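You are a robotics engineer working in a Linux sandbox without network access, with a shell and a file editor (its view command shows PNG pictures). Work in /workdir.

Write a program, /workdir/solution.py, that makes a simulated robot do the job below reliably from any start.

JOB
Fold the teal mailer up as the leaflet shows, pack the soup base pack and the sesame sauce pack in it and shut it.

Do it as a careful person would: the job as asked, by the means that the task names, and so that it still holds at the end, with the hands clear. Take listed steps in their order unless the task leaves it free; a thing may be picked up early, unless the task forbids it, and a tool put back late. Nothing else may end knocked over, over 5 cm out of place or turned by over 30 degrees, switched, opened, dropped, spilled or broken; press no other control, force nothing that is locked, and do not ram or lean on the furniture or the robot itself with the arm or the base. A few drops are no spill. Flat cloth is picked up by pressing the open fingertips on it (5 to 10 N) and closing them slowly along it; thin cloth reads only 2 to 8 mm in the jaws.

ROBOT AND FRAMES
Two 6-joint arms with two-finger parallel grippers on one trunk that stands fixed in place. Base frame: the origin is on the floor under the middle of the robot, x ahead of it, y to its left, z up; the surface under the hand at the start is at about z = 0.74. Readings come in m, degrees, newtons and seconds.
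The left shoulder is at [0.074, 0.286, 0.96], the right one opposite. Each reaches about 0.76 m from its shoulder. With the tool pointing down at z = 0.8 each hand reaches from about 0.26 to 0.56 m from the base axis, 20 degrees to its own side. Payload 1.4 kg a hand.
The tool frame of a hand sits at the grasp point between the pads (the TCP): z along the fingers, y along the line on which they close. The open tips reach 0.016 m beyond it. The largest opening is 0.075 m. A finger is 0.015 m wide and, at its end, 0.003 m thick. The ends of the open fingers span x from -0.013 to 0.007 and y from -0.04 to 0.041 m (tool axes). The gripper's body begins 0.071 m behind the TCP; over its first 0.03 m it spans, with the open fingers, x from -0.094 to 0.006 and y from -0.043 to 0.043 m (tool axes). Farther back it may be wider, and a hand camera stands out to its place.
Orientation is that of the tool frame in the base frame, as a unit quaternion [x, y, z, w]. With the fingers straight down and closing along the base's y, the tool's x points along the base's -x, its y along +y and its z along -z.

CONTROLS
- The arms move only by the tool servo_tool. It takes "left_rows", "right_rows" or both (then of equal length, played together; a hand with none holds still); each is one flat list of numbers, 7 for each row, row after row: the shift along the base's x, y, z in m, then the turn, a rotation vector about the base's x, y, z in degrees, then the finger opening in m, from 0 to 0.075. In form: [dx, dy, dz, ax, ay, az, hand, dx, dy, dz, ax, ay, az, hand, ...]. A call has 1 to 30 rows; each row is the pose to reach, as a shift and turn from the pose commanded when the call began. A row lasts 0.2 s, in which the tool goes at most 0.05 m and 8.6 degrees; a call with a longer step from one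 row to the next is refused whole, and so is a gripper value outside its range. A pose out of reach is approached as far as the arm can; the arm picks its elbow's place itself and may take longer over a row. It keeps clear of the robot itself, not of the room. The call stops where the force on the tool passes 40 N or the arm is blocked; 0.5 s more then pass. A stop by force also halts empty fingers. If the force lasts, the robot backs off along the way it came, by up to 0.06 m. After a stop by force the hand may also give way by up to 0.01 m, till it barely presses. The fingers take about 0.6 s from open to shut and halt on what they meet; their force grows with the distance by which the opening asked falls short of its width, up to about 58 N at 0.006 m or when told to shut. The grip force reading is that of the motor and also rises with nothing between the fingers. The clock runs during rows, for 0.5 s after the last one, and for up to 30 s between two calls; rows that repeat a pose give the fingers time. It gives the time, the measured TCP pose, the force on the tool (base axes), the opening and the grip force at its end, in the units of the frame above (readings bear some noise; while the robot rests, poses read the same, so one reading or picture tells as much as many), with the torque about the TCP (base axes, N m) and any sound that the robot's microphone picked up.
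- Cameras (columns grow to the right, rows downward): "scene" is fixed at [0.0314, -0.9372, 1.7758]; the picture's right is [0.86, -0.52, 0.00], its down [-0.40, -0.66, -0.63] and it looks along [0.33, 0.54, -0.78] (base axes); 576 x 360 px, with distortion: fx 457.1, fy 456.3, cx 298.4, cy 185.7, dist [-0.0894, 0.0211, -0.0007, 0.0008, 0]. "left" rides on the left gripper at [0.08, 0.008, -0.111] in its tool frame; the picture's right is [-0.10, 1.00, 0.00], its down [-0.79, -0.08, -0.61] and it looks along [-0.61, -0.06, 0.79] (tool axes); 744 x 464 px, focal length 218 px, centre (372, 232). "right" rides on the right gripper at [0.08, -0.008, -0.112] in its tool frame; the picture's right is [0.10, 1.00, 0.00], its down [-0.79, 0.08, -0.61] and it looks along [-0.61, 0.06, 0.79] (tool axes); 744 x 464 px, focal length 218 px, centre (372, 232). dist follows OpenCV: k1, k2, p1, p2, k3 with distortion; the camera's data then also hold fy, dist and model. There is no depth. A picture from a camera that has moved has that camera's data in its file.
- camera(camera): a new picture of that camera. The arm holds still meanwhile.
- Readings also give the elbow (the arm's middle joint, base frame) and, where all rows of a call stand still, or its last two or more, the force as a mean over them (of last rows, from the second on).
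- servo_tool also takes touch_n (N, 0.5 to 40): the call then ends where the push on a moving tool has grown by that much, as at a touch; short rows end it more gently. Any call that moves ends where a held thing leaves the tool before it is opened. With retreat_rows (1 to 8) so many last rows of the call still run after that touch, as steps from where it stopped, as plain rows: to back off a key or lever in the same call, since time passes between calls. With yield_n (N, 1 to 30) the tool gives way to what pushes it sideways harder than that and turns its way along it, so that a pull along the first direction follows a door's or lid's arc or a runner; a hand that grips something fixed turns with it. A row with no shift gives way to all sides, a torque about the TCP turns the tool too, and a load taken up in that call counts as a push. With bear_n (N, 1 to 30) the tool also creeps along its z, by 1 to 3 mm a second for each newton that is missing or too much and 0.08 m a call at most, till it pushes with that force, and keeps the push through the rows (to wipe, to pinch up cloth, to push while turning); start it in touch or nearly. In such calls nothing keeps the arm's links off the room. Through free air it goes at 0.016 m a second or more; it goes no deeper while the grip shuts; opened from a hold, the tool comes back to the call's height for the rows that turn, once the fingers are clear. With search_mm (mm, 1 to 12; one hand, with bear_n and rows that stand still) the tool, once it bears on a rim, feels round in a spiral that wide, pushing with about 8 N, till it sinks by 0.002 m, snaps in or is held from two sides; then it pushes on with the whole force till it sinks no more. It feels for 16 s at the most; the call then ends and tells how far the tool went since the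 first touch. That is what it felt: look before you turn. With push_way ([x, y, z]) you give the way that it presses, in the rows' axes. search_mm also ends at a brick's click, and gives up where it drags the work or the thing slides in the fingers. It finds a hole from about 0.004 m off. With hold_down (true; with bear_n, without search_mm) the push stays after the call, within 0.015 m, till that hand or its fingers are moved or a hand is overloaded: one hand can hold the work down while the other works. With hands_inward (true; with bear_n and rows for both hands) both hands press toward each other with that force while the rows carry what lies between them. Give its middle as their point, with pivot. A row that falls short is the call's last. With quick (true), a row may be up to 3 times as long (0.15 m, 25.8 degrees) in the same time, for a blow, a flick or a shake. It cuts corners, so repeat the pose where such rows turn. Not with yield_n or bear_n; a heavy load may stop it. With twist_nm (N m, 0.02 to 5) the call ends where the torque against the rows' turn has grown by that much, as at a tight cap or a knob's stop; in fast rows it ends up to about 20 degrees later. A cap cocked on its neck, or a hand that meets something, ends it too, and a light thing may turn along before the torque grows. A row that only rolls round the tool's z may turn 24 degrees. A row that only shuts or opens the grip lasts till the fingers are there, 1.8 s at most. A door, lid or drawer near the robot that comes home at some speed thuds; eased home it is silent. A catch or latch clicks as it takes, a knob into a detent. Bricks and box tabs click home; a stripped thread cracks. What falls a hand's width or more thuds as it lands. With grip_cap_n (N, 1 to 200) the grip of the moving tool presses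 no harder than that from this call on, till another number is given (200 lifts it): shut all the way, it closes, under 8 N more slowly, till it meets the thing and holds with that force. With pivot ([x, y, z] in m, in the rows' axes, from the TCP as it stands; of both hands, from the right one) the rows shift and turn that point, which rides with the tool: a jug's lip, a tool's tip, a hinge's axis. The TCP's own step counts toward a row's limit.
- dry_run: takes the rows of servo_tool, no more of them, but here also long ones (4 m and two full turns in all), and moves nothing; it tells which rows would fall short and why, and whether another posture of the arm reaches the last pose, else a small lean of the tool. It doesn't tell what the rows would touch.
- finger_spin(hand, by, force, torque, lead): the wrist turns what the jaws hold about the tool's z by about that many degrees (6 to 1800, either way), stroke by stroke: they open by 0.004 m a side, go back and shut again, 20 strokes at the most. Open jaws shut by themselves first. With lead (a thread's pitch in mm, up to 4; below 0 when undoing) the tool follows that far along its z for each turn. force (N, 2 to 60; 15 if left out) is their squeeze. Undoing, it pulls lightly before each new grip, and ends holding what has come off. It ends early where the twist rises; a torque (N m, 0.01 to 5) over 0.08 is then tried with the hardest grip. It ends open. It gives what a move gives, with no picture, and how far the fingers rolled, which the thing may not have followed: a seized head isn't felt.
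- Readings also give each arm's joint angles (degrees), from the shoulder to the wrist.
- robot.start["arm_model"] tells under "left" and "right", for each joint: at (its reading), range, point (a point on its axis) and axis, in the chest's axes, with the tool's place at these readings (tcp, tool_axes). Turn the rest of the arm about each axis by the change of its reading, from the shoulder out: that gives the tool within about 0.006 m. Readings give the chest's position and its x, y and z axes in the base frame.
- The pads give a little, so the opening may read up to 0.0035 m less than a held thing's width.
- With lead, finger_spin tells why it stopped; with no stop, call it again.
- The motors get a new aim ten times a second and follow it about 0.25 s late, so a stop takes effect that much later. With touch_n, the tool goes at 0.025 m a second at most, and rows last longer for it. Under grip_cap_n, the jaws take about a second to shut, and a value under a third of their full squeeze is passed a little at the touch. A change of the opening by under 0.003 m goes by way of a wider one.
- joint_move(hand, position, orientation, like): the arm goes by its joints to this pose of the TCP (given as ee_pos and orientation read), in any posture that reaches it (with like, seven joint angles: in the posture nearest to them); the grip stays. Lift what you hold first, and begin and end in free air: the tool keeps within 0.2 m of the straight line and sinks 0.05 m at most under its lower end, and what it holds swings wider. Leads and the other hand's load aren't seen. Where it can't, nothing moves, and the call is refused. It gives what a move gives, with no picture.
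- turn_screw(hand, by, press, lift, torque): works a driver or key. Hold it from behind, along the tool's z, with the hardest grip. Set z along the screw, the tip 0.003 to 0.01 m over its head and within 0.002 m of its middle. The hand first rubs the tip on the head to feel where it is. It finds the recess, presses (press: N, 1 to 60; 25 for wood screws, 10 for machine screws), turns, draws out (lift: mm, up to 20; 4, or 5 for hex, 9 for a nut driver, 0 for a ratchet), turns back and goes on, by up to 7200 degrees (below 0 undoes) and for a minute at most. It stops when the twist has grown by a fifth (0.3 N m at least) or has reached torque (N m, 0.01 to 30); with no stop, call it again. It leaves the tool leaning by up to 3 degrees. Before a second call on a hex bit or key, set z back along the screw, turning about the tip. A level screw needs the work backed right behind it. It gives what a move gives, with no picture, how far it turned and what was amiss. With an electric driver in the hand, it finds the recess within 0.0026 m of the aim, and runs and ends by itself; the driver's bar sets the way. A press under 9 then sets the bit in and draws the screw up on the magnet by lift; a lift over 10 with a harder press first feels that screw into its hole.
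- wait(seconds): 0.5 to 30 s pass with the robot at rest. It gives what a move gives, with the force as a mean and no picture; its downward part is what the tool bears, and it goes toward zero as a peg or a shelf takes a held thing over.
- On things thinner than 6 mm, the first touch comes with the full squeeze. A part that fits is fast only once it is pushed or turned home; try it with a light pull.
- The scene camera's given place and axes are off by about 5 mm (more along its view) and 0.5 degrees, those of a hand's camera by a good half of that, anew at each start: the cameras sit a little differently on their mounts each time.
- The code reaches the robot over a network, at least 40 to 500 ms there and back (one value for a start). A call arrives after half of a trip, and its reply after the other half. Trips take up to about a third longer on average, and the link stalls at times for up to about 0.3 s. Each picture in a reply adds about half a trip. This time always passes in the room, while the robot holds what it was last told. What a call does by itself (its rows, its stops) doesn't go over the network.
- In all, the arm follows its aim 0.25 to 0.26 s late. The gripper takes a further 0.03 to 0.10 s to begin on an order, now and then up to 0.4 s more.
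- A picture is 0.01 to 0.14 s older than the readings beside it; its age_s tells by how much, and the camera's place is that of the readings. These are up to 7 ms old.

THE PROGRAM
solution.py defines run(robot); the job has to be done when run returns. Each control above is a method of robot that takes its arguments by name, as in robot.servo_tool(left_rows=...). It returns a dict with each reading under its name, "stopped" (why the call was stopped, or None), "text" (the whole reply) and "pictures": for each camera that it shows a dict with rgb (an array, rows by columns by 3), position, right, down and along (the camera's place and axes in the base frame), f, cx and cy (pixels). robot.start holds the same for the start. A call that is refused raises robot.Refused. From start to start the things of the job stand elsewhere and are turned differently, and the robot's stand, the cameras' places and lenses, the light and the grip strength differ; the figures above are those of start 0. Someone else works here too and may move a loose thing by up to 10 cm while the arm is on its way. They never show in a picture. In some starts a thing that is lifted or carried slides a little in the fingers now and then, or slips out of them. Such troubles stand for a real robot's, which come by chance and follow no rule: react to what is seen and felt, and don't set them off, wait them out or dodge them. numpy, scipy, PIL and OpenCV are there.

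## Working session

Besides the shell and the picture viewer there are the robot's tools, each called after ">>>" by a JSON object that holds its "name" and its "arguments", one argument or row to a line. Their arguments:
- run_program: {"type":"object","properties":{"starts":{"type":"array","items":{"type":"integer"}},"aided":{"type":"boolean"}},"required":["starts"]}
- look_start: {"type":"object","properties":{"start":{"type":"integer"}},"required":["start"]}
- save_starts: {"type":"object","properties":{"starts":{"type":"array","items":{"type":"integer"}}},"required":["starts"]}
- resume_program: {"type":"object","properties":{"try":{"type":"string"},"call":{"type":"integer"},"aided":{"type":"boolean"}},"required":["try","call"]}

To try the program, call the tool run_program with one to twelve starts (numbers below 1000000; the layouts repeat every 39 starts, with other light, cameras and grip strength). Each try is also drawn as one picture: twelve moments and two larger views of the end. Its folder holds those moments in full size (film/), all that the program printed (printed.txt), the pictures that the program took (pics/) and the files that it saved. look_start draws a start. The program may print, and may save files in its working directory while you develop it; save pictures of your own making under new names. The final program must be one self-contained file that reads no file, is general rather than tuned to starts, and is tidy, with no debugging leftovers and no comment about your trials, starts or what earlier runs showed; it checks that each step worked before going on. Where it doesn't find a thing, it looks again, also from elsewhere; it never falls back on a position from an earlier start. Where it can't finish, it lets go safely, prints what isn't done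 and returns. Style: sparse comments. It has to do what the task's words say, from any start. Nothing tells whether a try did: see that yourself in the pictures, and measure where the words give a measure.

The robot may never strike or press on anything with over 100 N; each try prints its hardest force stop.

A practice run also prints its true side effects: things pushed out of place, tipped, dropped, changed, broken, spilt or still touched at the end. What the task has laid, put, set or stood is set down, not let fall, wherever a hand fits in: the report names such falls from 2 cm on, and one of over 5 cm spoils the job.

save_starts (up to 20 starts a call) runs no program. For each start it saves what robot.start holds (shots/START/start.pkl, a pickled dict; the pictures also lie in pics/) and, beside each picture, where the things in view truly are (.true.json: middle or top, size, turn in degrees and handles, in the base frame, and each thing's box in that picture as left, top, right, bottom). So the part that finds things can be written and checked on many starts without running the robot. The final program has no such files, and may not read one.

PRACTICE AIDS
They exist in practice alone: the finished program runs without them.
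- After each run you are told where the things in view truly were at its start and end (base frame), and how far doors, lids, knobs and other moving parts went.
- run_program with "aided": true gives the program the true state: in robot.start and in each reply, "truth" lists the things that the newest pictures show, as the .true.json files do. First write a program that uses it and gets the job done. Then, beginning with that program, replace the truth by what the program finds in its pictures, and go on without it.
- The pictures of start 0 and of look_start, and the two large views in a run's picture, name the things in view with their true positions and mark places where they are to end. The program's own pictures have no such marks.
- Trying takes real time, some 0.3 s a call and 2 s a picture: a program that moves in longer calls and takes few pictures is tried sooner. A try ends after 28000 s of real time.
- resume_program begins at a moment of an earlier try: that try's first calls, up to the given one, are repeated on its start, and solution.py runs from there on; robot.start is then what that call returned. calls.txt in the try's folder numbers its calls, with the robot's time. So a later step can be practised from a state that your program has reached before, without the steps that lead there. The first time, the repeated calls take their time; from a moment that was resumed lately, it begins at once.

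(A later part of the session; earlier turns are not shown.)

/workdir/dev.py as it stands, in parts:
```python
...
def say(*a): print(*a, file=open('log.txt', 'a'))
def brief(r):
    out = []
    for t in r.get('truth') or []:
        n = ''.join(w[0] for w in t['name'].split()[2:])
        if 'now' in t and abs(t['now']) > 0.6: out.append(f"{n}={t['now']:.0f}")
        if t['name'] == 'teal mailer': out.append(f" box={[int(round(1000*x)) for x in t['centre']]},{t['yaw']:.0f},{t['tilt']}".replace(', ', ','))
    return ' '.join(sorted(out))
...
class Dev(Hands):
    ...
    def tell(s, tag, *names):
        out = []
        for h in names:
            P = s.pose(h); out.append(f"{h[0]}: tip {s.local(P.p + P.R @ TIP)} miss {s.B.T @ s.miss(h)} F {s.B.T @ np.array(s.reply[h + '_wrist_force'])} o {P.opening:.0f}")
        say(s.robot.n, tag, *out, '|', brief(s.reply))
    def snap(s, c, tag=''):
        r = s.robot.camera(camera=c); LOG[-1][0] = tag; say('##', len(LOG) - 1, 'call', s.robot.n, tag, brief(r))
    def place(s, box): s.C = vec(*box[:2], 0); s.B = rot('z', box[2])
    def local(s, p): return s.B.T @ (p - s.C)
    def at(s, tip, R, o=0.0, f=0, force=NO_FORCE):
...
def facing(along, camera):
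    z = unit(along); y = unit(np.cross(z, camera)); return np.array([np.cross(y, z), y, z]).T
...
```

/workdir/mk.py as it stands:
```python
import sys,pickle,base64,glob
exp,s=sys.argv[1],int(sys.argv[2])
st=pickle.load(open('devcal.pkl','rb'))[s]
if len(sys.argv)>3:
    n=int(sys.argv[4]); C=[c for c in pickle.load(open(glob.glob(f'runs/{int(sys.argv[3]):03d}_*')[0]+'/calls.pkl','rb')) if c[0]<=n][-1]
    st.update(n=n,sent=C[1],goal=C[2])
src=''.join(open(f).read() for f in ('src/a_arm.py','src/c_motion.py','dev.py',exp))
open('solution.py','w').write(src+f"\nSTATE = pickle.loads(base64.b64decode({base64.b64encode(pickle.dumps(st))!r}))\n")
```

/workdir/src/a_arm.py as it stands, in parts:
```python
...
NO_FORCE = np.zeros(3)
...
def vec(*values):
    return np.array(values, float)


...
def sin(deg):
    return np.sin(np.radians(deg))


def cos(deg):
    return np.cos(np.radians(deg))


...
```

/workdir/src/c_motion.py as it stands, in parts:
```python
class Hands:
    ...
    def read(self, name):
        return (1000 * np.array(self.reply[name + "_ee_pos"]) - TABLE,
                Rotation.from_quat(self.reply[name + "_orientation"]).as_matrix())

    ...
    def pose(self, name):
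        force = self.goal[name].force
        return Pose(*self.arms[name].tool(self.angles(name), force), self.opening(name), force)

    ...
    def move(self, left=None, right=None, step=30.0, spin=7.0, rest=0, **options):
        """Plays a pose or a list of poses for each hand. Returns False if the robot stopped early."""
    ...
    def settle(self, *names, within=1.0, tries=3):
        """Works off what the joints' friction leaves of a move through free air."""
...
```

>>> {"name": "run_program", "arguments": {
  "starts": [38],
  "aided": true
}}

```text
start 38: the program ran to its end; ended at 44 s after 34 calls; force stops 0; side effects: kit box is still touched; guest tee is still touched; picture: runs/008_start38/film.png
truly, at the start (base frame, m): teal mailer middle [0.376, -0.141, 0.741], turned -92.0 degrees; soup base pack middle [0.367, 0.159, 0.748], turned 19.0 degrees; teal mailer inside top [0.38, -0.141, 0.743], turned -92.0 degrees; sesame sauce pack middle [0.517, 0.159, 0.748], turned 48.0 degrees; teal mailer right front ear middle [0.292, -0.245, 0.741], turned to -0.0 degrees (shut 90.0, open 0.0); teal mailer right outer wall middle [0.371, -0.259, 0.741], turned to -0.0 degrees (shut 90.0, open 0.0); teal mailer front wall middle [0.295, -0.137, 0.741], turned to 0.0 degrees (shut 90.0, open 0.0); teal mailer right wall top middle [0.37, -0.291, 0.741], turned to -0.0 degrees (shut 90.0, open 0.0); teal mailer right inner wall middle [0.368, -0.323, 0.741], turned to -0.0 degrees (shut 90.0, open 0.0); teal mailer right back ear middle [0.451, -0.251, 0.741], turned to 0.0 degrees (shut 90.0, open 0.0); teal mailer back wall middle [0.457, -0.144, 0.741], turned to -0.0 degrees (shut 90.0, open 0.0); teal mailer left front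 ear middle [0.301, -0.03, 0.741], turned to -0.0 degrees (shut 90.0, open 0.0); teal mailer left outer wall middle [0.381, -0.023, 0.741], turned to -0.0 degrees (shut 90.0, open 0.0); teal mailer right lid wing middle [0.532, -0.246, 0.741], turned to 0.0 degrees (shut 90.0, open 0.0); teal mailer left back ear middle [0.46, -0.036, 0.741], turned to 0.0 degrees (shut 90.0, open 0.0); teal mailer lid middle [0.536, -0.147, 0.741], turned to -0.0 degrees (shut 90.0, open 0.0)
truly, at the end (base frame, m): teal mailer middle [0.376, -0.14, 0.741], turned -92.0 degrees; soup base pack middle [0.367, 0.159, 0.748], turned 19.0 degrees; teal mailer inside top [0.38, -0.14, 0.743], turned -92.0 degrees; sesame sauce pack middle [0.517, 0.159, 0.748], turned 48.0 degrees; teal mailer left outer wall middle [0.381, -0.022, 0.741], turned to 0.0 degrees (shut 90.0, open 0.0); teal mailer right inner wall middle [0.368, -0.323, 0.743], turned to 0.9 degrees (shut 90.0, open 0.0); teal mailer front wall middle [0.295, -0.137, 0.742], turned to 0.0 degrees (shut 90.0, open 0.0); teal mailer left front ear middle [0.301, -0.03, 0.742], turned to 0.0 degrees (shut 90.0, open 0.0); teal mailer right wall top middle [0.369, -0.291, 0.742], turned to 0.8 degrees (shut 90.0, open 0.0); teal mailer left wall top middle [0.382, 0.01, 0.742], turned to -0.0 degrees (shut 90.0, open 0.0); teal mailer back wall middle [0.457, -0.144, 0.741], turned to 0.0 degrees (shut 90.0, open 0.0); teal mailer left back ear middle [0.46, -0.036, 0.742], turned to 0.0 degrees (shut 90.0, open 0.0); teal mailer right outer wall middle [0.371, -0.258, 0.742], turned to 0.0 degrees (shut 90.0, open 0.0); teal mailer left inner wall middle [0.383, 0.042, 0.742], turned to -0.0 degrees (shut 90.0, open 0.0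); teal mailer right front ear middle [0.292, -0.244, 0.742], turned to 0.0 degrees (shut 90.0, open 0.0); teal mailer right back ear middle [0.451, -0.251, 0.742], turned to 0.0 degrees (shut 90.0, open 0.0)
truly, parts that move: teal mailer right front ear turns from 90 (shut) to 0 (open) degrees: -0 at the start, -0 to -0 on the way, 0 at the end; teal mailer right outer wall turns from 90 (shut) to 0 (open) degrees: -0 at the start, -0 to 7 on the way, 0 at the end; teal mailer front wall turns from 90 (shut) to 0 (open) degrees: 0 at the start, 0 to 0 on the way, 0 at the end; teal mailer right wall top turns from 90 (shut) to 0 (open) degrees: -0 at the start, -0 to 3.6 on the way, 0.8 at the end; teal mailer right inner wall turns from 90 (shut) to 0 (open) degrees: -0 at the start, -0 to 3.1 on the way, 0.9 at the end; teal mailer right back ear turns from 90 (shut) to 0 (open) degrees: 0 at the start, 0 to 0 on the way, 0 at the end; teal mailer back wall turns from 90 (shut) to 0 (open) degrees: -0 at the start, -0 to -0 on the way, 0 at the end; teal mailer left front ear turns from 90 (shut) to 0 (open) degrees: -0 at the start, -0 to -0 on the way, 0 at the end
```

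```bash
cd /workdir; ./ll | sed 's/tip [^]]*]//; s/box=[^ ]*//'
```

```text
## 0 call 7 
8 push 8 r:  miss [1.4 2.6 -0.1] F [5.8 -0.4 0.8] o 75 | 
9 up 1 r:  miss [1. 2.2 -0.2] F [4.8 0.3 0.1] o 75 | 
10 up 3 r:  miss [1. 1.7 -2.1] F [4. -0.7 -0.8] o 75 | 
11 up 6 r:  miss [1. 2.2 -3.2] F [5.1 0.2 -1.7] o 75 |  row=1
12 up 12 r:  miss [0.4 1.5 -2.3] F [4.7 0.3 0.5] o 75 |  riw=1 row=3 rwt=2
## 1 call 13 8  riw=1 row=3 rwt=2
14 out r:  miss [-1.9 0.7 -1.6] F [-0.5 -0.9 -1.3] o 75 |  riw=1 rwt=1
17 push 20 r:  miss [0.5 1.4 0.1] F [5.3 -0.3 3.4] o 40 |  riw=1 rwt=1
18 up 1 r:  miss [0.4 1.7 0.3] F [4. -0.7 0.8] o 40 |  riw=1 rwt=1
19 up 3 r:  miss [0.2 1. -1.9] F [4.8 1.2 -0.6] o 40 |  riw=1 rwt=1
20 up 6 r:  miss [0.2 0.9 -4.3] F [5.4 1.4 -2.1] o 40 |  riw=1 rwt=1
21 up 12 r:  miss [-0.4 1.3 -3.7] F [4. 0.3 -1.2] o 40 |  riw=2 row=3 rwt=2
## 2 call 22 20  riw=2 row=3 rwt=2
23 out r:  miss [-0.2 0.3 -3.2] F [-1.2 -1.3 -0.2] o 40 |  riw=1 rwt=1
28 push 55 r:  miss [-9.8 -0.2 1.1] F [1.8 -0.8 0.4] o 20 |  riw=2 row=2 rwt=2
29 up 1 r:  miss [-9.6 -0.4 1.6] F [1. -0.7 -1.7] o 20 |  riw=2 row=3 rwt=2
30 up 3 r:  miss [-9.5 -0.3 1. ] F [2.7 1.1 -0.8] o 20 |  riw=2 row=3 rwt=2
31 up 6 r:  miss [-9.8 -0.4 0.7] F [1.8 1.1 -1.2] o 20 |  riw=2 row=5 rwt=2
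32 up 12 r:  miss [-12.3 -2.9 1.6] F [1.6 1.1 -1.1] o 20 |  riw=3 row=7 rwt=4
## 3 call 33 55  riw=3 row=7 rwt=4
34 out r:  miss [-1.2 0.5 -0. ] F [-2.3 -2.6 1.6] o 20 |  riw=1 rwt=1
Traceback (most recent call last):
 File "solution.py", line 305, in run
 main(b)
 ~~~~^^^
 File "solution.py", line 316, in main
 b.move(right=[A(225,40),A(220,7)]); b.settle('right')
 ~~~~~~^^^^^^^^^^^^^^^^^^^^^^^^^^^^
 File "solution.py", line 217, in move
 raise Failed(f"the {name} hand cannot reach {np.round(pose.p)} {np.round(q)}")
<run_path>.Failed: the right hand cannot reach [345. -376. 57.] [-35. 69. 73. 95. 38. -61.]
```

```bash
cd /workdir; cat > e4.py <<'E'
def main(b):
    at=b.at
    RL=facing((0.5,0.2,-0.82),(-1,-0.3,0))
    RR=facing((0,sin(15),-cos(15)),(1,0,0))
    b.move(right=at((50,-120,50),RR,30,-1))
    b.move(left=[at((-70,30,60),RL),at((-70,30,8),RL),at((-70,30,5),RL,force=(0,0,-10))])
    A=lambda y,z,*f,o=20: at((45,y,z),RR,o,-1,f or NO_FORCE)
    b.move(right=[A(-118,7)]); b.settle('right'); b.snap('right')
    b.move(right=[A(-116,1,0,0,-1.5),A(-111,1,0,2,-2),A(-111,1,0,5,-2),A(-111,1,0,5,0)],step=3,rest=2); b.tell(f'push','right')
    for a in (15,30,45,60):
        b.move(right=A(-53-58.5*cos(a),1+58.5*sin(a),0,4*cos(a)+sin(a),-4*sin(a)+cos(a)),step=3,rest=1); b.tell(f'up {a}','right')
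    b.snap('right','60')
    A=lambda y,z,*f,o=20: at((45,y,z),RR,o,0,f or NO_FORCE)
    b.move(right=A(-115,55,o=20)); b.tell('out','right')
    b.robot.wait(seconds=10); b.snap('right','rel+10')
    b.move(right=[A(-125,55,o=0),A(-125,10,o=0)])
    for t,y,z in ((35,-54,25),(45,-35,30),(45,-22,25),(45,-12,13),(45,-8,7)):
        RR=facing((0,sin(t),-cos(t)),(1,0,0))
        b.move(right=[A(-120,12,o=0),A(-85,15,o=0),A(-60,28,o=0),A(y,z,o=0)],step=6,rest=2); b.tell('fold','right')
        if z in (25,7): b.snap('right')
        b.move(right=[A(-60,30,o=0),A(-120,30,o=0)],step=10); b.tell('out','right')
    for k in range(3): b.reply=b.robot.wait(seconds=10); b.tell('wait','right')
    b.snap('right')
E
python3 mk.py e4.py 38
```

```text
(no output)
```

>>> {"name": "run_program", "arguments": {
  "starts": [38],
  "aided": true
}}

```text
start 38: the program ran to its end; ended at 84 s after 33 calls; force stops 0; side effects: kit box is still touched; picture: runs/009_start38/film.png
truly, at the start (base frame, m): teal mailer middle [0.376, -0.141, 0.741], turned -92.0 degrees; soup base pack middle [0.367, 0.159, 0.748], turned 19.0 degrees; teal mailer inside top [0.38, -0.141, 0.743], turned -92.0 degrees; sesame sauce pack middle [0.517, 0.159, 0.748], turned 48.0 degrees; teal mailer right front ear middle [0.292, -0.245, 0.741], turned to -0.0 degrees (shut 90.0, open 0.0); teal mailer right outer wall middle [0.371, -0.259, 0.741], turned to -0.0 degrees (shut 90.0, open 0.0); teal mailer front wall middle [0.295, -0.137, 0.741], turned to 0.0 degrees (shut 90.0, open 0.0); teal mailer right wall top middle [0.37, -0.291, 0.741], turned to -0.0 degrees (shut 90.0, open 0.0); teal mailer right inner wall middle [0.368, -0.323, 0.741], turned to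 -0.0 degrees (shut 90.0, open 0.0); teal mailer right back ear middle [0.451, -0.251, 0.741], turned to 0.0 degrees (shut 90.0, open 0.0); teal mailer back wall middle [0.457, -0.144, 0.741], turned to -0.0 degrees (shut 90.0, open 0.0); teal mailer left front ear middle [0.301, -0.03, 0.741], turned to -0.0 degrees (shut 90.0, open 0.0); teal mailer left outer wall middle [0.381, -0.023, 0.741], turned to -0.0 degrees (shut 90.0, open 0.0); teal mailer right lid wing middle [0.532, -0.246, 0.741], turned to 0.0 degrees (shut 90.0, open 0.0); teal mailer left back ear middle [0.46, -0.036, 0.741], turned to 0.0 degrees (shut 90.0, open 0.0); teal mailer lid middle [0.536, -0.147, 0.741], turned to -0.0 degrees (shut 90.0, open 0.0)
truly, at the end (base frame, m): teal mailer middle [0.376, -0.141, 0.741], turned -92.0 degrees; soup base pack middle [0.367, 0.159, 0.748], turned 19.0 degrees; teal mailer inside top [0.38, -0.141, 0.743], turned -92.0 degrees; sesame sauce pack middle [0.517, 0.159, 0.748], turned 48.0 degrees; teal mailer left outer wall middle [0.381, -0.023, 0.742], turned to 0.0 degrees (shut 90.0, open 0.0); teal mailer front wall middle [0.295, -0.137, 0.742], turned to -0.0 degrees (shut 90.0, open 0.0); teal mailer left back ear middle [0.46, -0.036, 0.742], turned to 0.0 degrees (shut 90.0, open 0.0); teal mailer left wall top middle [0.382, 0.01, 0.742], turned to -0.0 degrees (shut 90.0, open 0.0); teal mailer right front ear middle [0.292, -0.245, 0.742], turned to -0.0 degrees (shut 90.0, open 0.0); teal mailer back wall middle [0.457, -0.144, 0.741], turned to 0.0 degrees (shut 90.0, open 0.0); teal mailer left inner wall middle [0.383, 0.042, 0.742], turned to -0.0 degrees (shut 90.0, open 0.0); teal mailer left front ear middle [0.301,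 -0.03, 0.742], turned to 0.0 degrees (shut 90.0, open 0.0); teal mailer right outer wall middle [0.371, -0.258, 0.742], turned to -0.0 degrees (shut 90.0, open 0.0); teal mailer left lid wing middle [0.54, -0.049, 0.741], turned to 0.0 degrees (shut 90.0, open 0.0); teal mailer right wall top middle [0.37, -0.291, 0.742], turned to -0.0 degrees (shut 90.0, open 0.0); teal mailer lid middle [0.536, -0.147, 0.742], turned to -0.0 degrees (shut 90.0, open 0.0)
truly, parts that move: teal mailer right front ear turns from 90 (shut) to 0 (open) degrees: -0 at the start, -0 to -0 on the way, -0 at the end; teal mailer right outer wall turns from 90 (shut) to 0 (open) degrees: -0 at the start, -0 to -0 on the way, -0 at the end; teal mailer front wall turns from 90 (shut) to 0 (open) degrees: 0 at the start, 0 to 0 on the way, -0 at the end; teal mailer right wall top turns from 90 (shut) to 0 (open) degrees: -0 at the start, -0 to -0 on the way, -0 at the end; teal mailer right inner wall turns from 90 (shut) to 0 (open) degrees: -0 at the start, -0 to -0 on the way, -0 at the end; teal mailer right back ear turns from 90 (shut) to 0 (open) degrees: 0 at the start, 0 to 0 on the way, 0 at the end; teal mailer back wall turns from 90 (shut) to 0 (open) degrees: -0 at the start, -0 to -0 on the way, 0 at the end; teal mailer left front ear turns from 90 (shut) to 0 (open) degrees: -0 at the start, -0 to -0 on the way, 0 at the end
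```

```bash
cd /workdir; ./ll 0 1 2 3 5 6 | sed 's/tip [^]]*]//; s/box=[^ ]*//'
```

```text
## 0 call 6 
7 push r:  miss [-1.1 -7.1 -1.1] F [0.2 -8.9 4.2] o 21 | 
8 up 15 r:  miss [-13.6 19.1 7.1] F [-0.8 -0.7 -0.9] o 20 | 
9 up 30 r:  miss [-11.3 18.5 6.3] F [-0.6 -0.1 -0.6] o 20 | 
10 up 45 r:  miss [-7.7 16.2 2.7] F [0.3 0.3 -1.8] o 20 | 
11 up 60 r:  miss [-6.8 10.6 0.9] F [-0.7 -0.5 -0.8] o 20 | 
## 1 call 12 60 
13 out r:  miss [-0.9 0.7 0.4] F [-1.1 2.2 -0.6] o 20 | 
## 2 call 15 rel+10 
 !! 17 ["right hand out of reach, approached as far as the arm can: row 3 (row 3: the arm would meet the robot's body; short by 0.001 m and 5.0 degrees)"]
17 fold r:  miss [-0. 0. 0.] F [1.4 0.5 0.5] o 0 | 
## 3 call 18 
19 out r:  miss [0.1 0.4 -0.6] F [-1.8 0.4 -1.7] o 0 | 
 !! 20 ["right hand out of reach, approached as far as the arm can: row 1 (row 1: the arm would meet the robot's body; short by 0.006 m and 3.0 degrees)"]
20 fold r:  miss [-0. -0. 0.] F [-1.1 0.4 -0.4] o 0 | 
 !! 21 ["right hand out of reach, approached as far as the arm can: row 10 (row 10: the arm would meet the robot's body; short by 0.009 m and 0.0 degrees)"]
21 out r:  miss [0. 0. 0.] F [0.7 0.2 1.3] o 0 | 
 !! 22 ["right hand out of reach, approached as far as the arm can: row 1 (row 1: the arm would meet the robot's body; short by 0.005 m and 0.0 degrees)"]
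22 fold r:  miss [0. -0. 0.] F [0.1 0.6 0.7] o 0 | 
## 4 call 23 
 !! 24 ["right hand out of reach, approached as far as the arm can: row 7 (row 7: the arm would meet the robot's body; short by 0.008 m and 0.0 degrees)"]
24 out r:  miss [0. 0. 0.] F [-0.2 1.4 -2.2] o 0 | 
 !! 25 ["right hand out of reach, approached as far as the arm can: row 1 (row 1: the arm would meet the robot's body; short by 0.005 m and 0.0 degrees)"]
25 fold r:  miss [-0. -0. 0.] F [0.8 1.3 -0.9] o 0 | 
 !! 26 ["right hand out of reach, approached as far as the arm can: row 7 (row 7: the arm would meet the robot's body; short by 0.007 m and 0.0 degrees)"]
26 out r:  miss [-0. -0. 0.] F [-0.5 1.3 -0.8] o 0 | 
 !! 27 ["right hand out of reach, approached as far as the arm can: row 1 (row 1: the arm would meet the robot's body; short by 0.006 m and 0.0 degrees)"]
27 fold r:  miss [-0. -0. 0.] F [0.5 0. -1. ] o 0 | 
## 5 call 28 
 !! 29 ["right hand out of reach, approached as far as the arm can: row 7 (row 7: the arm would meet the robot's body; short by 0.011 m and 0.0 degrees)"]
29 out r:  miss [-0. -0. 0.] F [-0. 0.5 -0.1] o 0 | 
30 wait r:  miss [-0.2 -0.1 0.1] F [-0.8 0.8 -1.1] o 0 | 
31 wait r:  miss [-0.2 -0.1 0.1] F [-0.6 0.4 -0.6] o 0 | 
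32 wait r:  miss [0.4 -0.5 -0.1] F [-0.3 0.4 -0.4] o 0 | 
## 6 call 33 
```

View /workdir/v/a.png

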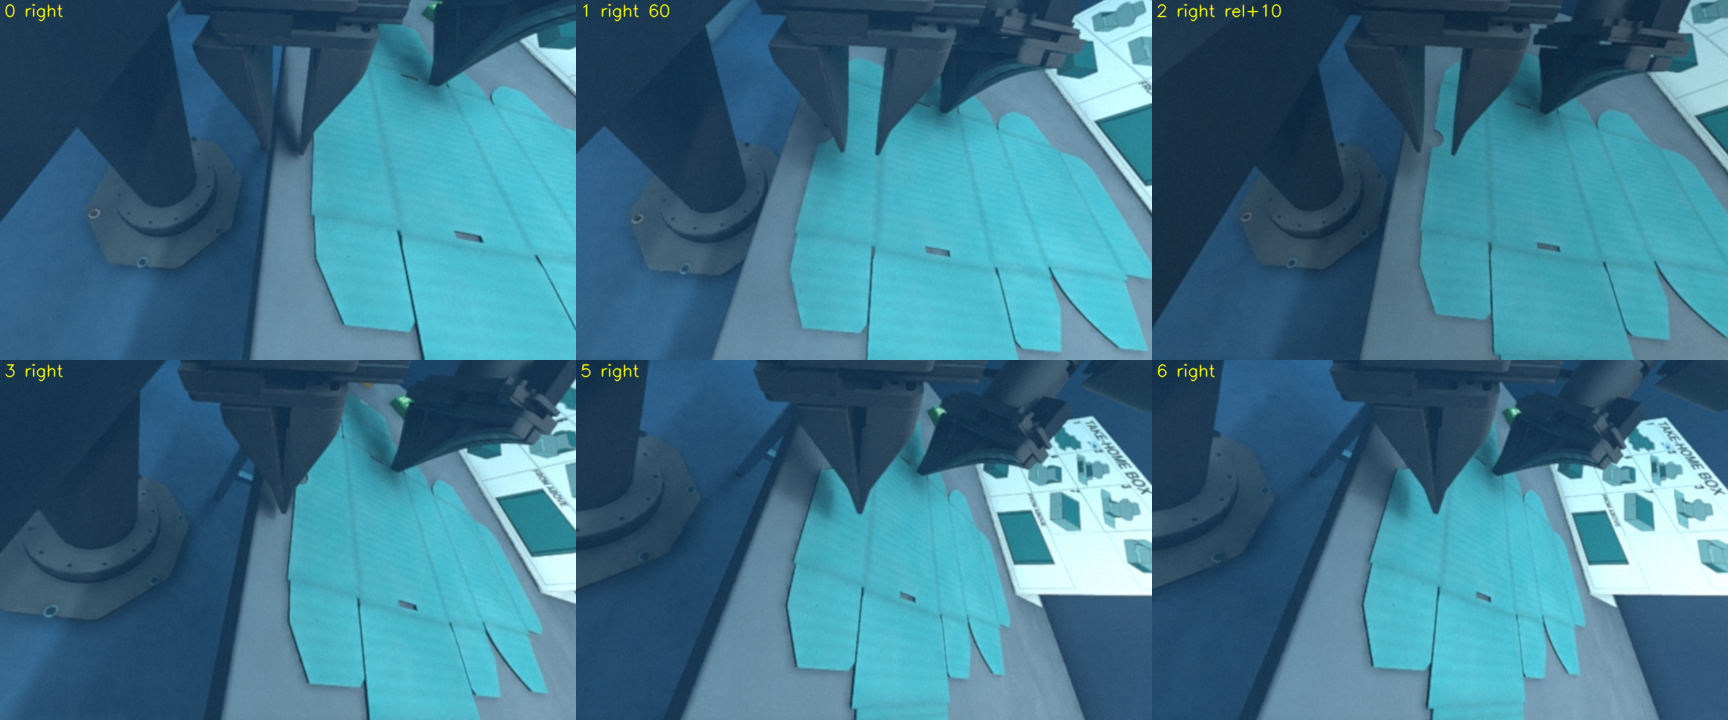

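```bash
cd /workdir; cat > e4.py <<'E'
def main(b):
    at=b.at
    RD=facing((0,0,-1),(0,-1,0))
    b.move(right=[at((0,30,40),RD,75),at((0,30,5),RD,75),at((0,30,3),RD,75,0,(0,0,-4))]); b.snap('right')
    b.move(right=at((0,100,3),RD,75,0,(0,0,-4)),step=8,rest=2); b.tell('drag','right')
    P=b.pose('right'); b.move(right=[P._replace(force=NO_FORCE),P._replace(p=P.p+vec(0,0,40),force=NO_FORCE)]); b.tell('dragged','right')
    b.retruth()
    RL=facing((0.5,0.3,-0.75),(-1,-0.5,0))
    RR=facing((0,sin(15),-cos(15)),(1,0,0))
    b.move(right=at((50,-120,50),RR,30,-1))
    b.move(left=[at((-70,30,60),RL),at((-70,30,8),RL),at((-70,30,5),RL,force=(0,0,-10))])
    A=lambda y,z,*f,o=20: at((45,y,z),RR,o,-1,f or NO_FORCE)
    b.move(right=[A(-118,7)]); b.settle('right'); b.snap('right')
    b.move(right=[A(-116,1,0,0,-1.5),A(-111,1,0,2,-2),A(-111,1,0,5,-2),A(-111,1,0,5,0)],step=3,rest=2); b.tell(f'push','right')
    for a in (15,30,45,60):
        b.move(right=A(-53-58.5*cos(a),1+58.5*sin(a),0,4*cos(a)+sin(a),-4*sin(a)+cos(a)),step=3,rest=1); b.tell(f'up {a}','right')
    b.snap('right','60')
    A=lambda y,z,*f,o=20: at((45,y,z),RR,o,0,f or NO_FORCE)
    b.move(right=[A(-100,70,o=20),A(-125,70,o=0)]); b.tell('out','right')
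    b.robot.wait(seconds=10); b.snap('right','rel+10')
    b.move(right=[A(-125,55,o=0),A(-125,10,o=0)])
    for t,y,z in ((35,-54,25),(45,-35,30),(45,-22,25),(45,-12,13),(45,-8,7)):
        RR=facing((0,sin(t),-cos(t)),(1,0,0))
        b.move(right=[A(-120,12,o=0),A(-85,15,o=0)]*(t==35)+[A(-60,28,o=0),A(y,z,o=0)],step=6,rest=2); b.tell('fold','right')
        if z in (25,7): b.snap('right')
        b.move(right=[A(-60,30,o=0),A(-100,30,o=0)],step=10); b.tell('out','right')
    for k in range(3): b.reply=b.robot.wait(seconds=10); b.tell('wait','right')
    b.snap('right')
E
python3 - <<'E'
s=open('/workdir/dev.py').read()
s=s.replace("    def local(s, p)","""    def retruth(s):
        T = {t['name']: t for t in s.reply['truth']}; m = T['teal mailer']; A = [(0, 0)]; Bb = [m['centre'][:2]]
        for n, xy in (('back wall', (0, 51.5)), ('front wall', (0, -51.5)), ('left outer wall', (-88.5, 0)), ('right outer wall', (88.5, 0))):
            if 'teal mailer ' + n in T: A.append(xy); Bb.append(T['teal mailer ' + n]['pivot'][:2])
        a = np.array(A) @ [1, 1j]; c = np.array(Bb) @ [1000, 1000j]
        z = ((c - c.mean()) * np.conj(a - a.mean())).sum() + 3300 * np.exp(1j * np.radians(m['yaw'])); z /= abs(z); o = c.mean() - z * a.mean()
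        s.place((o.real, o.imag, np.degrees(np.angle(z)))); say('box', s.C, round(np.degrees(np.angle(z)), 1))
    def local(s, p)""")
open('/workdir/dev.py','w').write(s)
E
python3 mk.py e4.py 38
```

```text
(no output)
```

>>> {"name": "run_program", "arguments": {
  "starts": [38],
  "aided": true
}}

```text
start 38: the program ran to its end; ended at 106 s after 36 calls; force stops 0; side effects: kit box is still touched; picture: runs/010_start38/film.png
truly, at the start (base frame, m): teal mailer middle [0.376, -0.141, 0.741], turned -92.0 degrees; soup base pack middle [0.367, 0.159, 0.748], turned 19.0 degrees; teal mailer inside top [0.38, -0.141, 0.743], turned -92.0 degrees; sesame sauce pack middle [0.517, 0.159, 0.748], turned 48.0 degrees; teal mailer right front ear middle [0.292, -0.245, 0.741], turned to -0.0 degrees (shut 90.0, open 0.0); teal mailer right outer wall middle [0.371, -0.259, 0.741], turned to -0.0 degrees (shut 90.0, open 0.0); teal mailer front wall middle [0.295, -0.137, 0.741], turned to 0.0 degrees (shut 90.0, open 0.0); teal mailer right wall top middle [0.37, -0.291, 0.741], turned to -0.0 degrees (shut 90.0, open 0.0); teal mailer right inner wall middle [0.368, -0.323, 0.741], turned to -0.0 degrees (shut 90.0, open 0.0); teal mailer right back ear middle [0.451, -0.251, 0.741], turned to 0.0 degrees (shut 90.0, open 0.0); teal mailer back wall middle [0.457, -0.144, 0.741], turned to -0.0 degrees (shut 90.0, open 0.0); teal mailer left front ear middle [0.301, -0.03, 0.741], turned to -0.0 degrees (shut 90.0, open 0.0); teal mailer left outer wall middle [0.381, -0.023, 0.741], turned to -0.0 degrees (shut 90.0, open 0.0); teal mailer right lid wing middle [0.532, -0.246, 0.741], turned to 0.0 degrees (shut 90.0,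 open 0.0); teal mailer left back ear middle [0.46, -0.036, 0.741], turned to 0.0 degrees (shut 90.0, open 0.0); teal mailer lid middle [0.536, -0.147, 0.741], turned to -0.0 degrees (shut 90.0, open 0.0)
truly, at the end (base frame, m): teal mailer middle [0.411, -0.139, 0.741], turned -94.0 degrees; soup base pack middle [0.367, 0.159, 0.748], turned 19.0 degrees; teal mailer inside top [0.415, -0.139, 0.743], turned -94.0 degrees; sesame sauce pack middle [0.517, 0.159, 0.748], turned 48.0 degrees; teal mailer left outer wall middle [0.419, -0.021, 0.742], turned to 0.1 degrees (shut 90.0, open 0.0); teal mailer left back ear middle [0.497, -0.037, 0.742], turned to 0.1 degrees (shut 90.0, open 0.0); teal mailer front wall middle [0.33, -0.133, 0.742], turned to 0.0 degrees (shut 90.0, open 0.0); teal mailer left wall top middle [0.421, 0.012, 0.742], turned to -0.0 degrees (shut 90.0, open 0.0); teal mailer right front ear middle [0.324, -0.241, 0.742], turned to 0.0 degrees (shut 90.0, open 0.0); teal mailer back wall middle [0.492, -0.144, 0.741], turned to 0.0 degrees (shut 90.0, open 0.0); teal mailer left inner wall middle [0.423, 0.044, 0.742], turned to -0.0 degrees (shut 90.0, open 0.0); teal mailer left front ear middle [0.338, -0.026, 0.742], turned to 0.0 degrees (shut 90.0, open 0.0); teal mailer left lid wing middle [0.578, -0.051, 0.742], turned to 0.0 degrees (shut 90.0, open 0.0); teal mailer right outer wall middle [0.403, -0.257, 0.742], turned to -0.0 degrees (shut 90.0, open 0.0); teal mailer lid middle [0.571, -0.15, 0.742], turned to -0.0 degrees (shut 90.0, open 0.0); teal mailer right wall top middle [0.401, -0.289, 0.742], turned to -0.0 degrees (shut 90.0, open 0.0)
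truly, parts that move: teal mailer right front ear turns from 90 (shut) to 0 (open) degrees: -0 at the start, -0 to -0 on the way, 0 at the end; teal mailer right outer wall turns from 90 (shut) to 0 (open) degrees: -0 at the start, -0 to -0 on the way, -0 at the end; teal mailer front wall turns from 90 (shut) to 0 (open) degrees: 0 at the start, 0 to 0 on the way, 0 at the end; teal mailer right wall top turns from 90 (shut) to 0 (open) degrees: -0 at the start, -0 to -0 on the way, -0 at the end; teal mailer right inner wall turns from 90 (shut) to 0 (open) degrees: -0 at the start, -0 to -0 on the way, -0 at the end; teal mailer right back ear turns from 90 (shut) to 0 (open) degrees: 0 at the start, 0 to 0 on the way, 0 at the end; teal mailer back wall turns from 90 (shut) to 0 (open) degrees: -0 at the start, -0 to -0 on the way, 0 at the end; teal mailer left front ear turns from 90 (shut) to 0 (open) degrees: -0 at the start, -0 to -0 on the way, 0 at the end
```

```bash
cd /workdir; ./ll 2 3 4 5 6 7 | sed 's/tip [^]]*]//; s/box=[^ ]*//' | cut -c1-150
```

```text
## 0 call 2 
3 drag r:  miss [-1.1 -11.5 0.4] F [0.3 -3.9 4. ] o 75 | 
4 dragged r:  miss [-1.3 -0.3 -2.3] F [2.3 -7. -0.3] o 75 | 
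box [410.8 -138.8 0. ] -93.9
## 1 call 9 
10 push r:  miss [-15.3 26.7 11.4] F [1.4 -1.9 2.4] o 20 | 
11 up 15 r:  miss [-10.8 23.9 4.8] F [0.6 -1. -0.7] o 20 | 
12 up 30 r:  miss [-8.8 20.9 4.5] F [-0.9 -0.8 -1. ] o 20 | 
13 up 45 r:  miss [-9. 17. 2.5] F [0.4 -0.9 -0.6] o 20 | 
14 up 60 r:  miss [-6. 10.6 -2. ] F [0. -0.7 -0.9] o 20 | 
## 2 call 15 60 
16 out r:  miss [-0.7 -0.3 -2.5] F [-1.8 1.8 0. ] o 0 | 
## 3 call 18 rel+10 
20 fold r:  miss [-0.4 -0.6 -1.7] F [-0.3 0.1 -0.4] o 0 | 
## 4 call 21 
22 out r:  miss [-1.3 -0.2 -3.3] F [-1.1 1.7 0.9] o 0 | 
23 fold r:  miss [-0.7 -2.6 -0.8] F [-0.3 -0.1 1.4] o 0 | 
24 out r:  miss [-0.7 -0.1 -2.1] F [1.4 1.7 -3.5] o 0 | 
25 fold r:  miss [-1.1 -1.4 -0.4] F [1. -0.7 0.2] o 0 | 
## 5 call 26 
27 out r:  miss [-2.7 1.2 -2.5] F [-0.6 2.3 -2.8] o 0 | 
28 fold r:  miss [-0.4 -2.8 -2.5] F [-0.5 -0.6 0.1] o 0 | 
29 out r:  miss [-1.9 0.2 -2.8] F [-1.6 2.6 -3.6] o 0 | 
30 fold r:  miss [0.3 -3. -1.1] F [0.2 -1.1 1.5] o 0 | 
## 6 call 31 
32 out r:  miss [-0.5 0.5 -2.8] F [-0.8 1. -2.5] o 0 | 
33 wait r:  miss [0.2 0.1 -3. ] F [-0. 0.5 -1.1] o 0 | 
34 wait r:  miss [-0.1 0.3 -2.6] F [-0. 0.7 -1.9] o 0 | 
35 wait r:  miss [-0.1 0.3 -2.6] F [0.2 0.7 -0.7] o 0 | 
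## 7 call 36 
```

View /workdir/v/a.png

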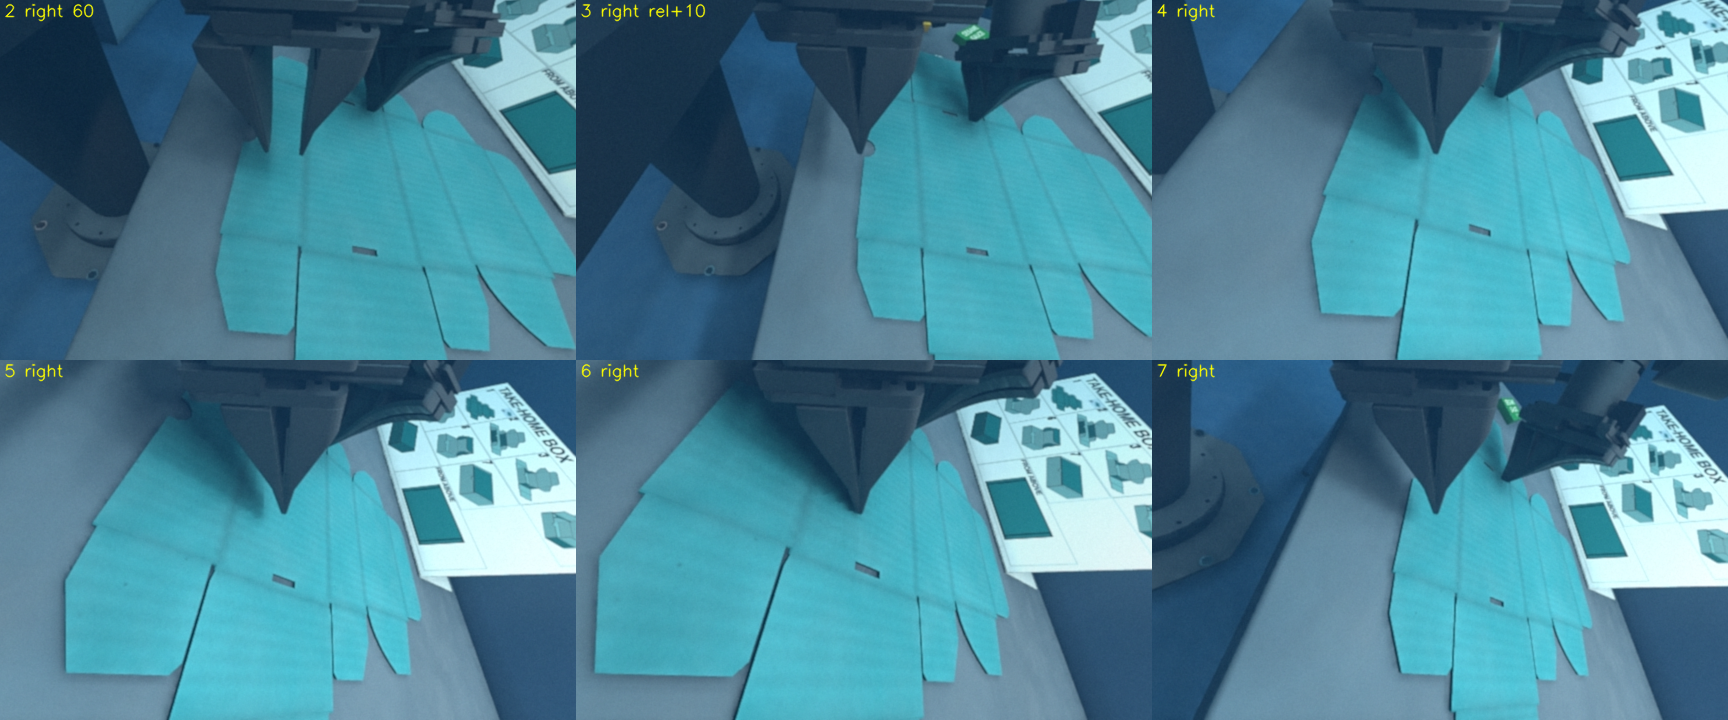

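```bash
cd /workdir; cat > e4.py <<'E'
def main(b):
    at=b.at; b.snap('right'); b.reply=b.robot.wait(seconds=0.5)
    b.retruth()
    RR=facing((0,sin(5),-cos(5)),(1,0,0))
    A=lambda y,z,*f,o=20: at((45,y,z),RR,o,-1,f or NO_FORCE)
    b.move(right=[A(-114,7)]); b.settle('right'); b.tell('hover','right')
    for y,f in ((-114,(0,0,-1)),(-114,(0,0,-3)),(-111,(0,1,-3)),(-111,(0,2.5,-3)),(-111,(0,4,-3)),(-111,(0,5.5,-3)),(-111,(0,5,0))):
        b.move(right=A(y,0,*f),step=3); b.tell(f'push {f}','right')
    for a in (15,30,45,60):
        b.move(right=A(-53-58.5*cos(a),0+58.5*sin(a),0,4*cos(a)+sin(a),-4*sin(a)+cos(a)),step=3,rest=1); b.tell(f'up {a}','right')
    b.snap('right','60')
    if 'fw' not in brief(b.reply): return
    A=lambda y,z,*f,o=20: at((45,y,z),RR,o,0,f or NO_FORCE)
    b.move(right=[A(-100,70,o=20),A(-125,70,o=0)]); b.tell('out','right')
    b.robot.wait(seconds=10); b.snap('right','rel+10')
    b.move(right=[A(-125,55,o=0),A(-125,10,o=0)])
    for t,y,z in ((35,-54,25),(45,-35,30),(45,-22,25),(45,-12,13),(45,-8,7)):
        RR=facing((0,sin(t),-cos(t)),(1,0,0))
        b.move(right=[A(-120,12,o=0),A(-85,15,o=0)]*(t==35)+[A(-60,28,o=0),A(y,z,o=0)],step=6,rest=2); b.tell('fold','right')
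        if z in (25,7): b.snap('right')
        b.move(right=[A(-60,30,o=0),A(-100,30,o=0)],step=10); b.tell('out','right')
    for k in range(3): b.reply=b.robot.wait(seconds=10); b.tell('wait','right')
    b.snap('right')
E
python3 mk.py e4.py 38 10 8
```

```text
(no output)
```

>>> {"name": "resume_program", "arguments": {
  "try": "runs/010_start38",
  "call": 8,
  "aided": true
}}

```text
start 38: the program ran to its end; ended at 35 s after 15 calls; force stops 0; side effects: kit box is still touched; picture: runs/011_start38/film.png
truly, at the start (base frame, m): teal mailer middle [0.376, -0.141, 0.741], turned -92.0 degrees; soup base pack middle [0.367, 0.159, 0.748], turned 19.0 degrees; teal mailer inside top [0.38, -0.141, 0.743], turned -92.0 degrees; sesame sauce pack middle [0.517, 0.159, 0.748], turned 48.0 degrees; teal mailer right front ear middle [0.292, -0.245, 0.741], turned to -0.0 degrees (shut 90.0, open 0.0); teal mailer right outer wall middle [0.371, -0.259, 0.741], turned to -0.0 degrees (shut 90.0, open 0.0); teal mailer front wall middle [0.295, -0.137, 0.741], turned to 0.0 degrees (shut 90.0, open 0.0); teal mailer right wall top middle [0.37, -0.291, 0.741], turned to -0.0 degrees (shut 90.0, open 0.0); teal mailer right inner wall middle [0.368, -0.323, 0.741], turned to -0.0 degrees (shut 90.0, open 0.0); teal mailer right back ear middle [0.451, -0.251, 0.741], turned to 0.0 degrees (shut 90.0, open 0.0); teal mailer back wall middle [0.457, -0.144, 0.741], turned to -0.0 degrees (shut 90.0, open 0.0); teal mailer left front ear middle [0.301, -0.03, 0.741], turned to -0.0 degrees (shut 90.0, open 0.0); teal mailer left outer wall middle [0.381, -0.023, 0.741], turned to -0.0 degrees (shut 90.0, open 0.0); teal mailer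 right lid wing middle [0.532, -0.246, 0.741], turned to 0.0 degrees (shut 90.0, open 0.0); teal mailer left back ear middle [0.46, -0.036, 0.741], turned to 0.0 degrees (shut 90.0, open 0.0); teal mailer lid middle [0.536, -0.147, 0.741], turned to -0.0 degrees (shut 90.0, open 0.0)
truly, at the end (base frame, m): teal mailer middle [0.413, -0.14, 0.741], turned -92.0 degrees; soup base pack middle [0.367, 0.159, 0.748], turned 19.0 degrees; teal mailer inside top [0.417, -0.14, 0.743], turned -92.0 degrees; sesame sauce pack middle [0.517, 0.159, 0.748], turned 48.0 degrees; teal mailer left outer wall middle [0.418, -0.022, 0.742], turned to 0.1 degrees (shut 90.0, open 0.0); teal mailer left back ear middle [0.497, -0.035, 0.742], turned to 0.1 degrees (shut 90.0, open 0.0); teal mailer front wall middle [0.333, -0.137, 0.742], turned to -0.0 degrees (shut 90.0, open 0.0); teal mailer left wall top middle [0.419, 0.011, 0.742], turned to 0.0 degrees (shut 90.0, open 0.0); teal mailer right front ear middle [0.33, -0.244, 0.742], turned to 0.0 degrees (shut 90.0, open 0.0); teal mailer back wall middle [0.494, -0.143, 0.742], turned to 0.0 degrees (shut 90.0, open 0.0); teal mailer left inner wall middle [0.42, 0.043, 0.742], turned to 0.0 degrees (shut 90.0, open 0.0); teal mailer left front ear middle [0.338, -0.029, 0.742], turned to 0.0 degrees (shut 90.0, open 0.0); teal mailer right outer wall middle [0.409, -0.258, 0.742], turned to 0.0 degrees (shut 90.0, open 0.0); teal mailer left lid wing middle [0.578, -0.048, 0.742], turned to 0.0 degrees (shut 90.0, open 0.0); teal mailer right wall top middle [0.407, -0.29, 0.742], turned to -0.0 degrees (shut 90.0, open 0.0); teal mailer lid middle [0.574, -0.146, 0.742], turned to -0.0 degrees (shut 90.0, open 0.0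)
truly, parts that move: teal mailer right front ear turns from 90 (shut) to 0 (open) degrees: -0 at the start, -0 to -0 on the way, 0 at the end; teal mailer right outer wall turns from 90 (shut) to 0 (open) degrees: -0 at the start, -0 to -0 on the way, 0 at the end; teal mailer front wall turns from 90 (shut) to 0 (open) degrees: 0 at the start, 0 to 0 on the way, -0 at the end; teal mailer right wall top turns from 90 (shut) to 0 (open) degrees: -0 at the start, -0 to -0 on the way, -0 at the end; teal mailer right inner wall turns from 90 (shut) to 0 (open) degrees: -0 at the start, -0 to -0 on the way, -0 at the end; teal mailer right back ear turns from 90 (shut) to 0 (open) degrees: 0 at the start, 0 to 0 on the way, 0 at the end; teal mailer back wall turns from 90 (shut) to 0 (open) degrees: -0 at the start, -0 to -0 on the way, 0 at the end; teal mailer left front ear turns from 90 (shut) to 0 (open) degrees: -0 at the start, -0 to -0 on the way, 0 at the end
```

```bash
cd /workdir; ./ll | sed 's/tip [^]]*]//; s/box=[^ ]*//' | cut -c1-150
```

```text
## 0 call 9 
box [410.8 -138.8 0. ] -93.9
11 hover r:  miss [-0.4 -0.7 0.2] F [0.3 -1.4 1.1] o 20 | 
12 push (0, 0, -1) r:  miss [-0. -0.6 2.5] F [0.8 -1.9 5.6] o 20 | 
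13 push (0, 0, -3) r:  miss [-0.8 -0.9 2.6] F [-0.2 0.9 7.8] o 20 | 
14 push (0, 1, -3) r:  miss [0.2 -3.7 2.6] F [0.6 -3.1 6.4] o 20 | 
15 push (0, 2.5, -3) r:  miss [0.4 -4.6 2.2] F [1.8 -6. 6.7] o 20 | 
16 push (0, 4, -3) r:  miss [-12.5 18.9 5.4] F [1. -2.3 0.7] o 20 | 
17 push (0, 5.5, -3) r:  miss [-14.2 25.2 5.9] F [1.1 -2.8 2. ] o 20 | 
18 push (0, 5, 0) r:  miss [-13.6 31. 7.6] F [-2.8 2.6 -1.5] o 20 | 
19 up 15 r:  miss [-11.5 28.4 5.8] F [2.2 -1.6 1.1] o 20 | 
20 up 30 r:  miss [-9.7 26.3 3.5] F [0.1 -0.4 -1.2] o 20 | 
21 up 45 r:  miss [-8.3 21.4 1.3] F [-0.4 -0.5 -0.6] o 20 | 
22 up 60 r:  miss [-6.6 15.9 -0.1] F [-0.4 -1.5 0.3] o 20 | 
## 1 call 23 60 
```

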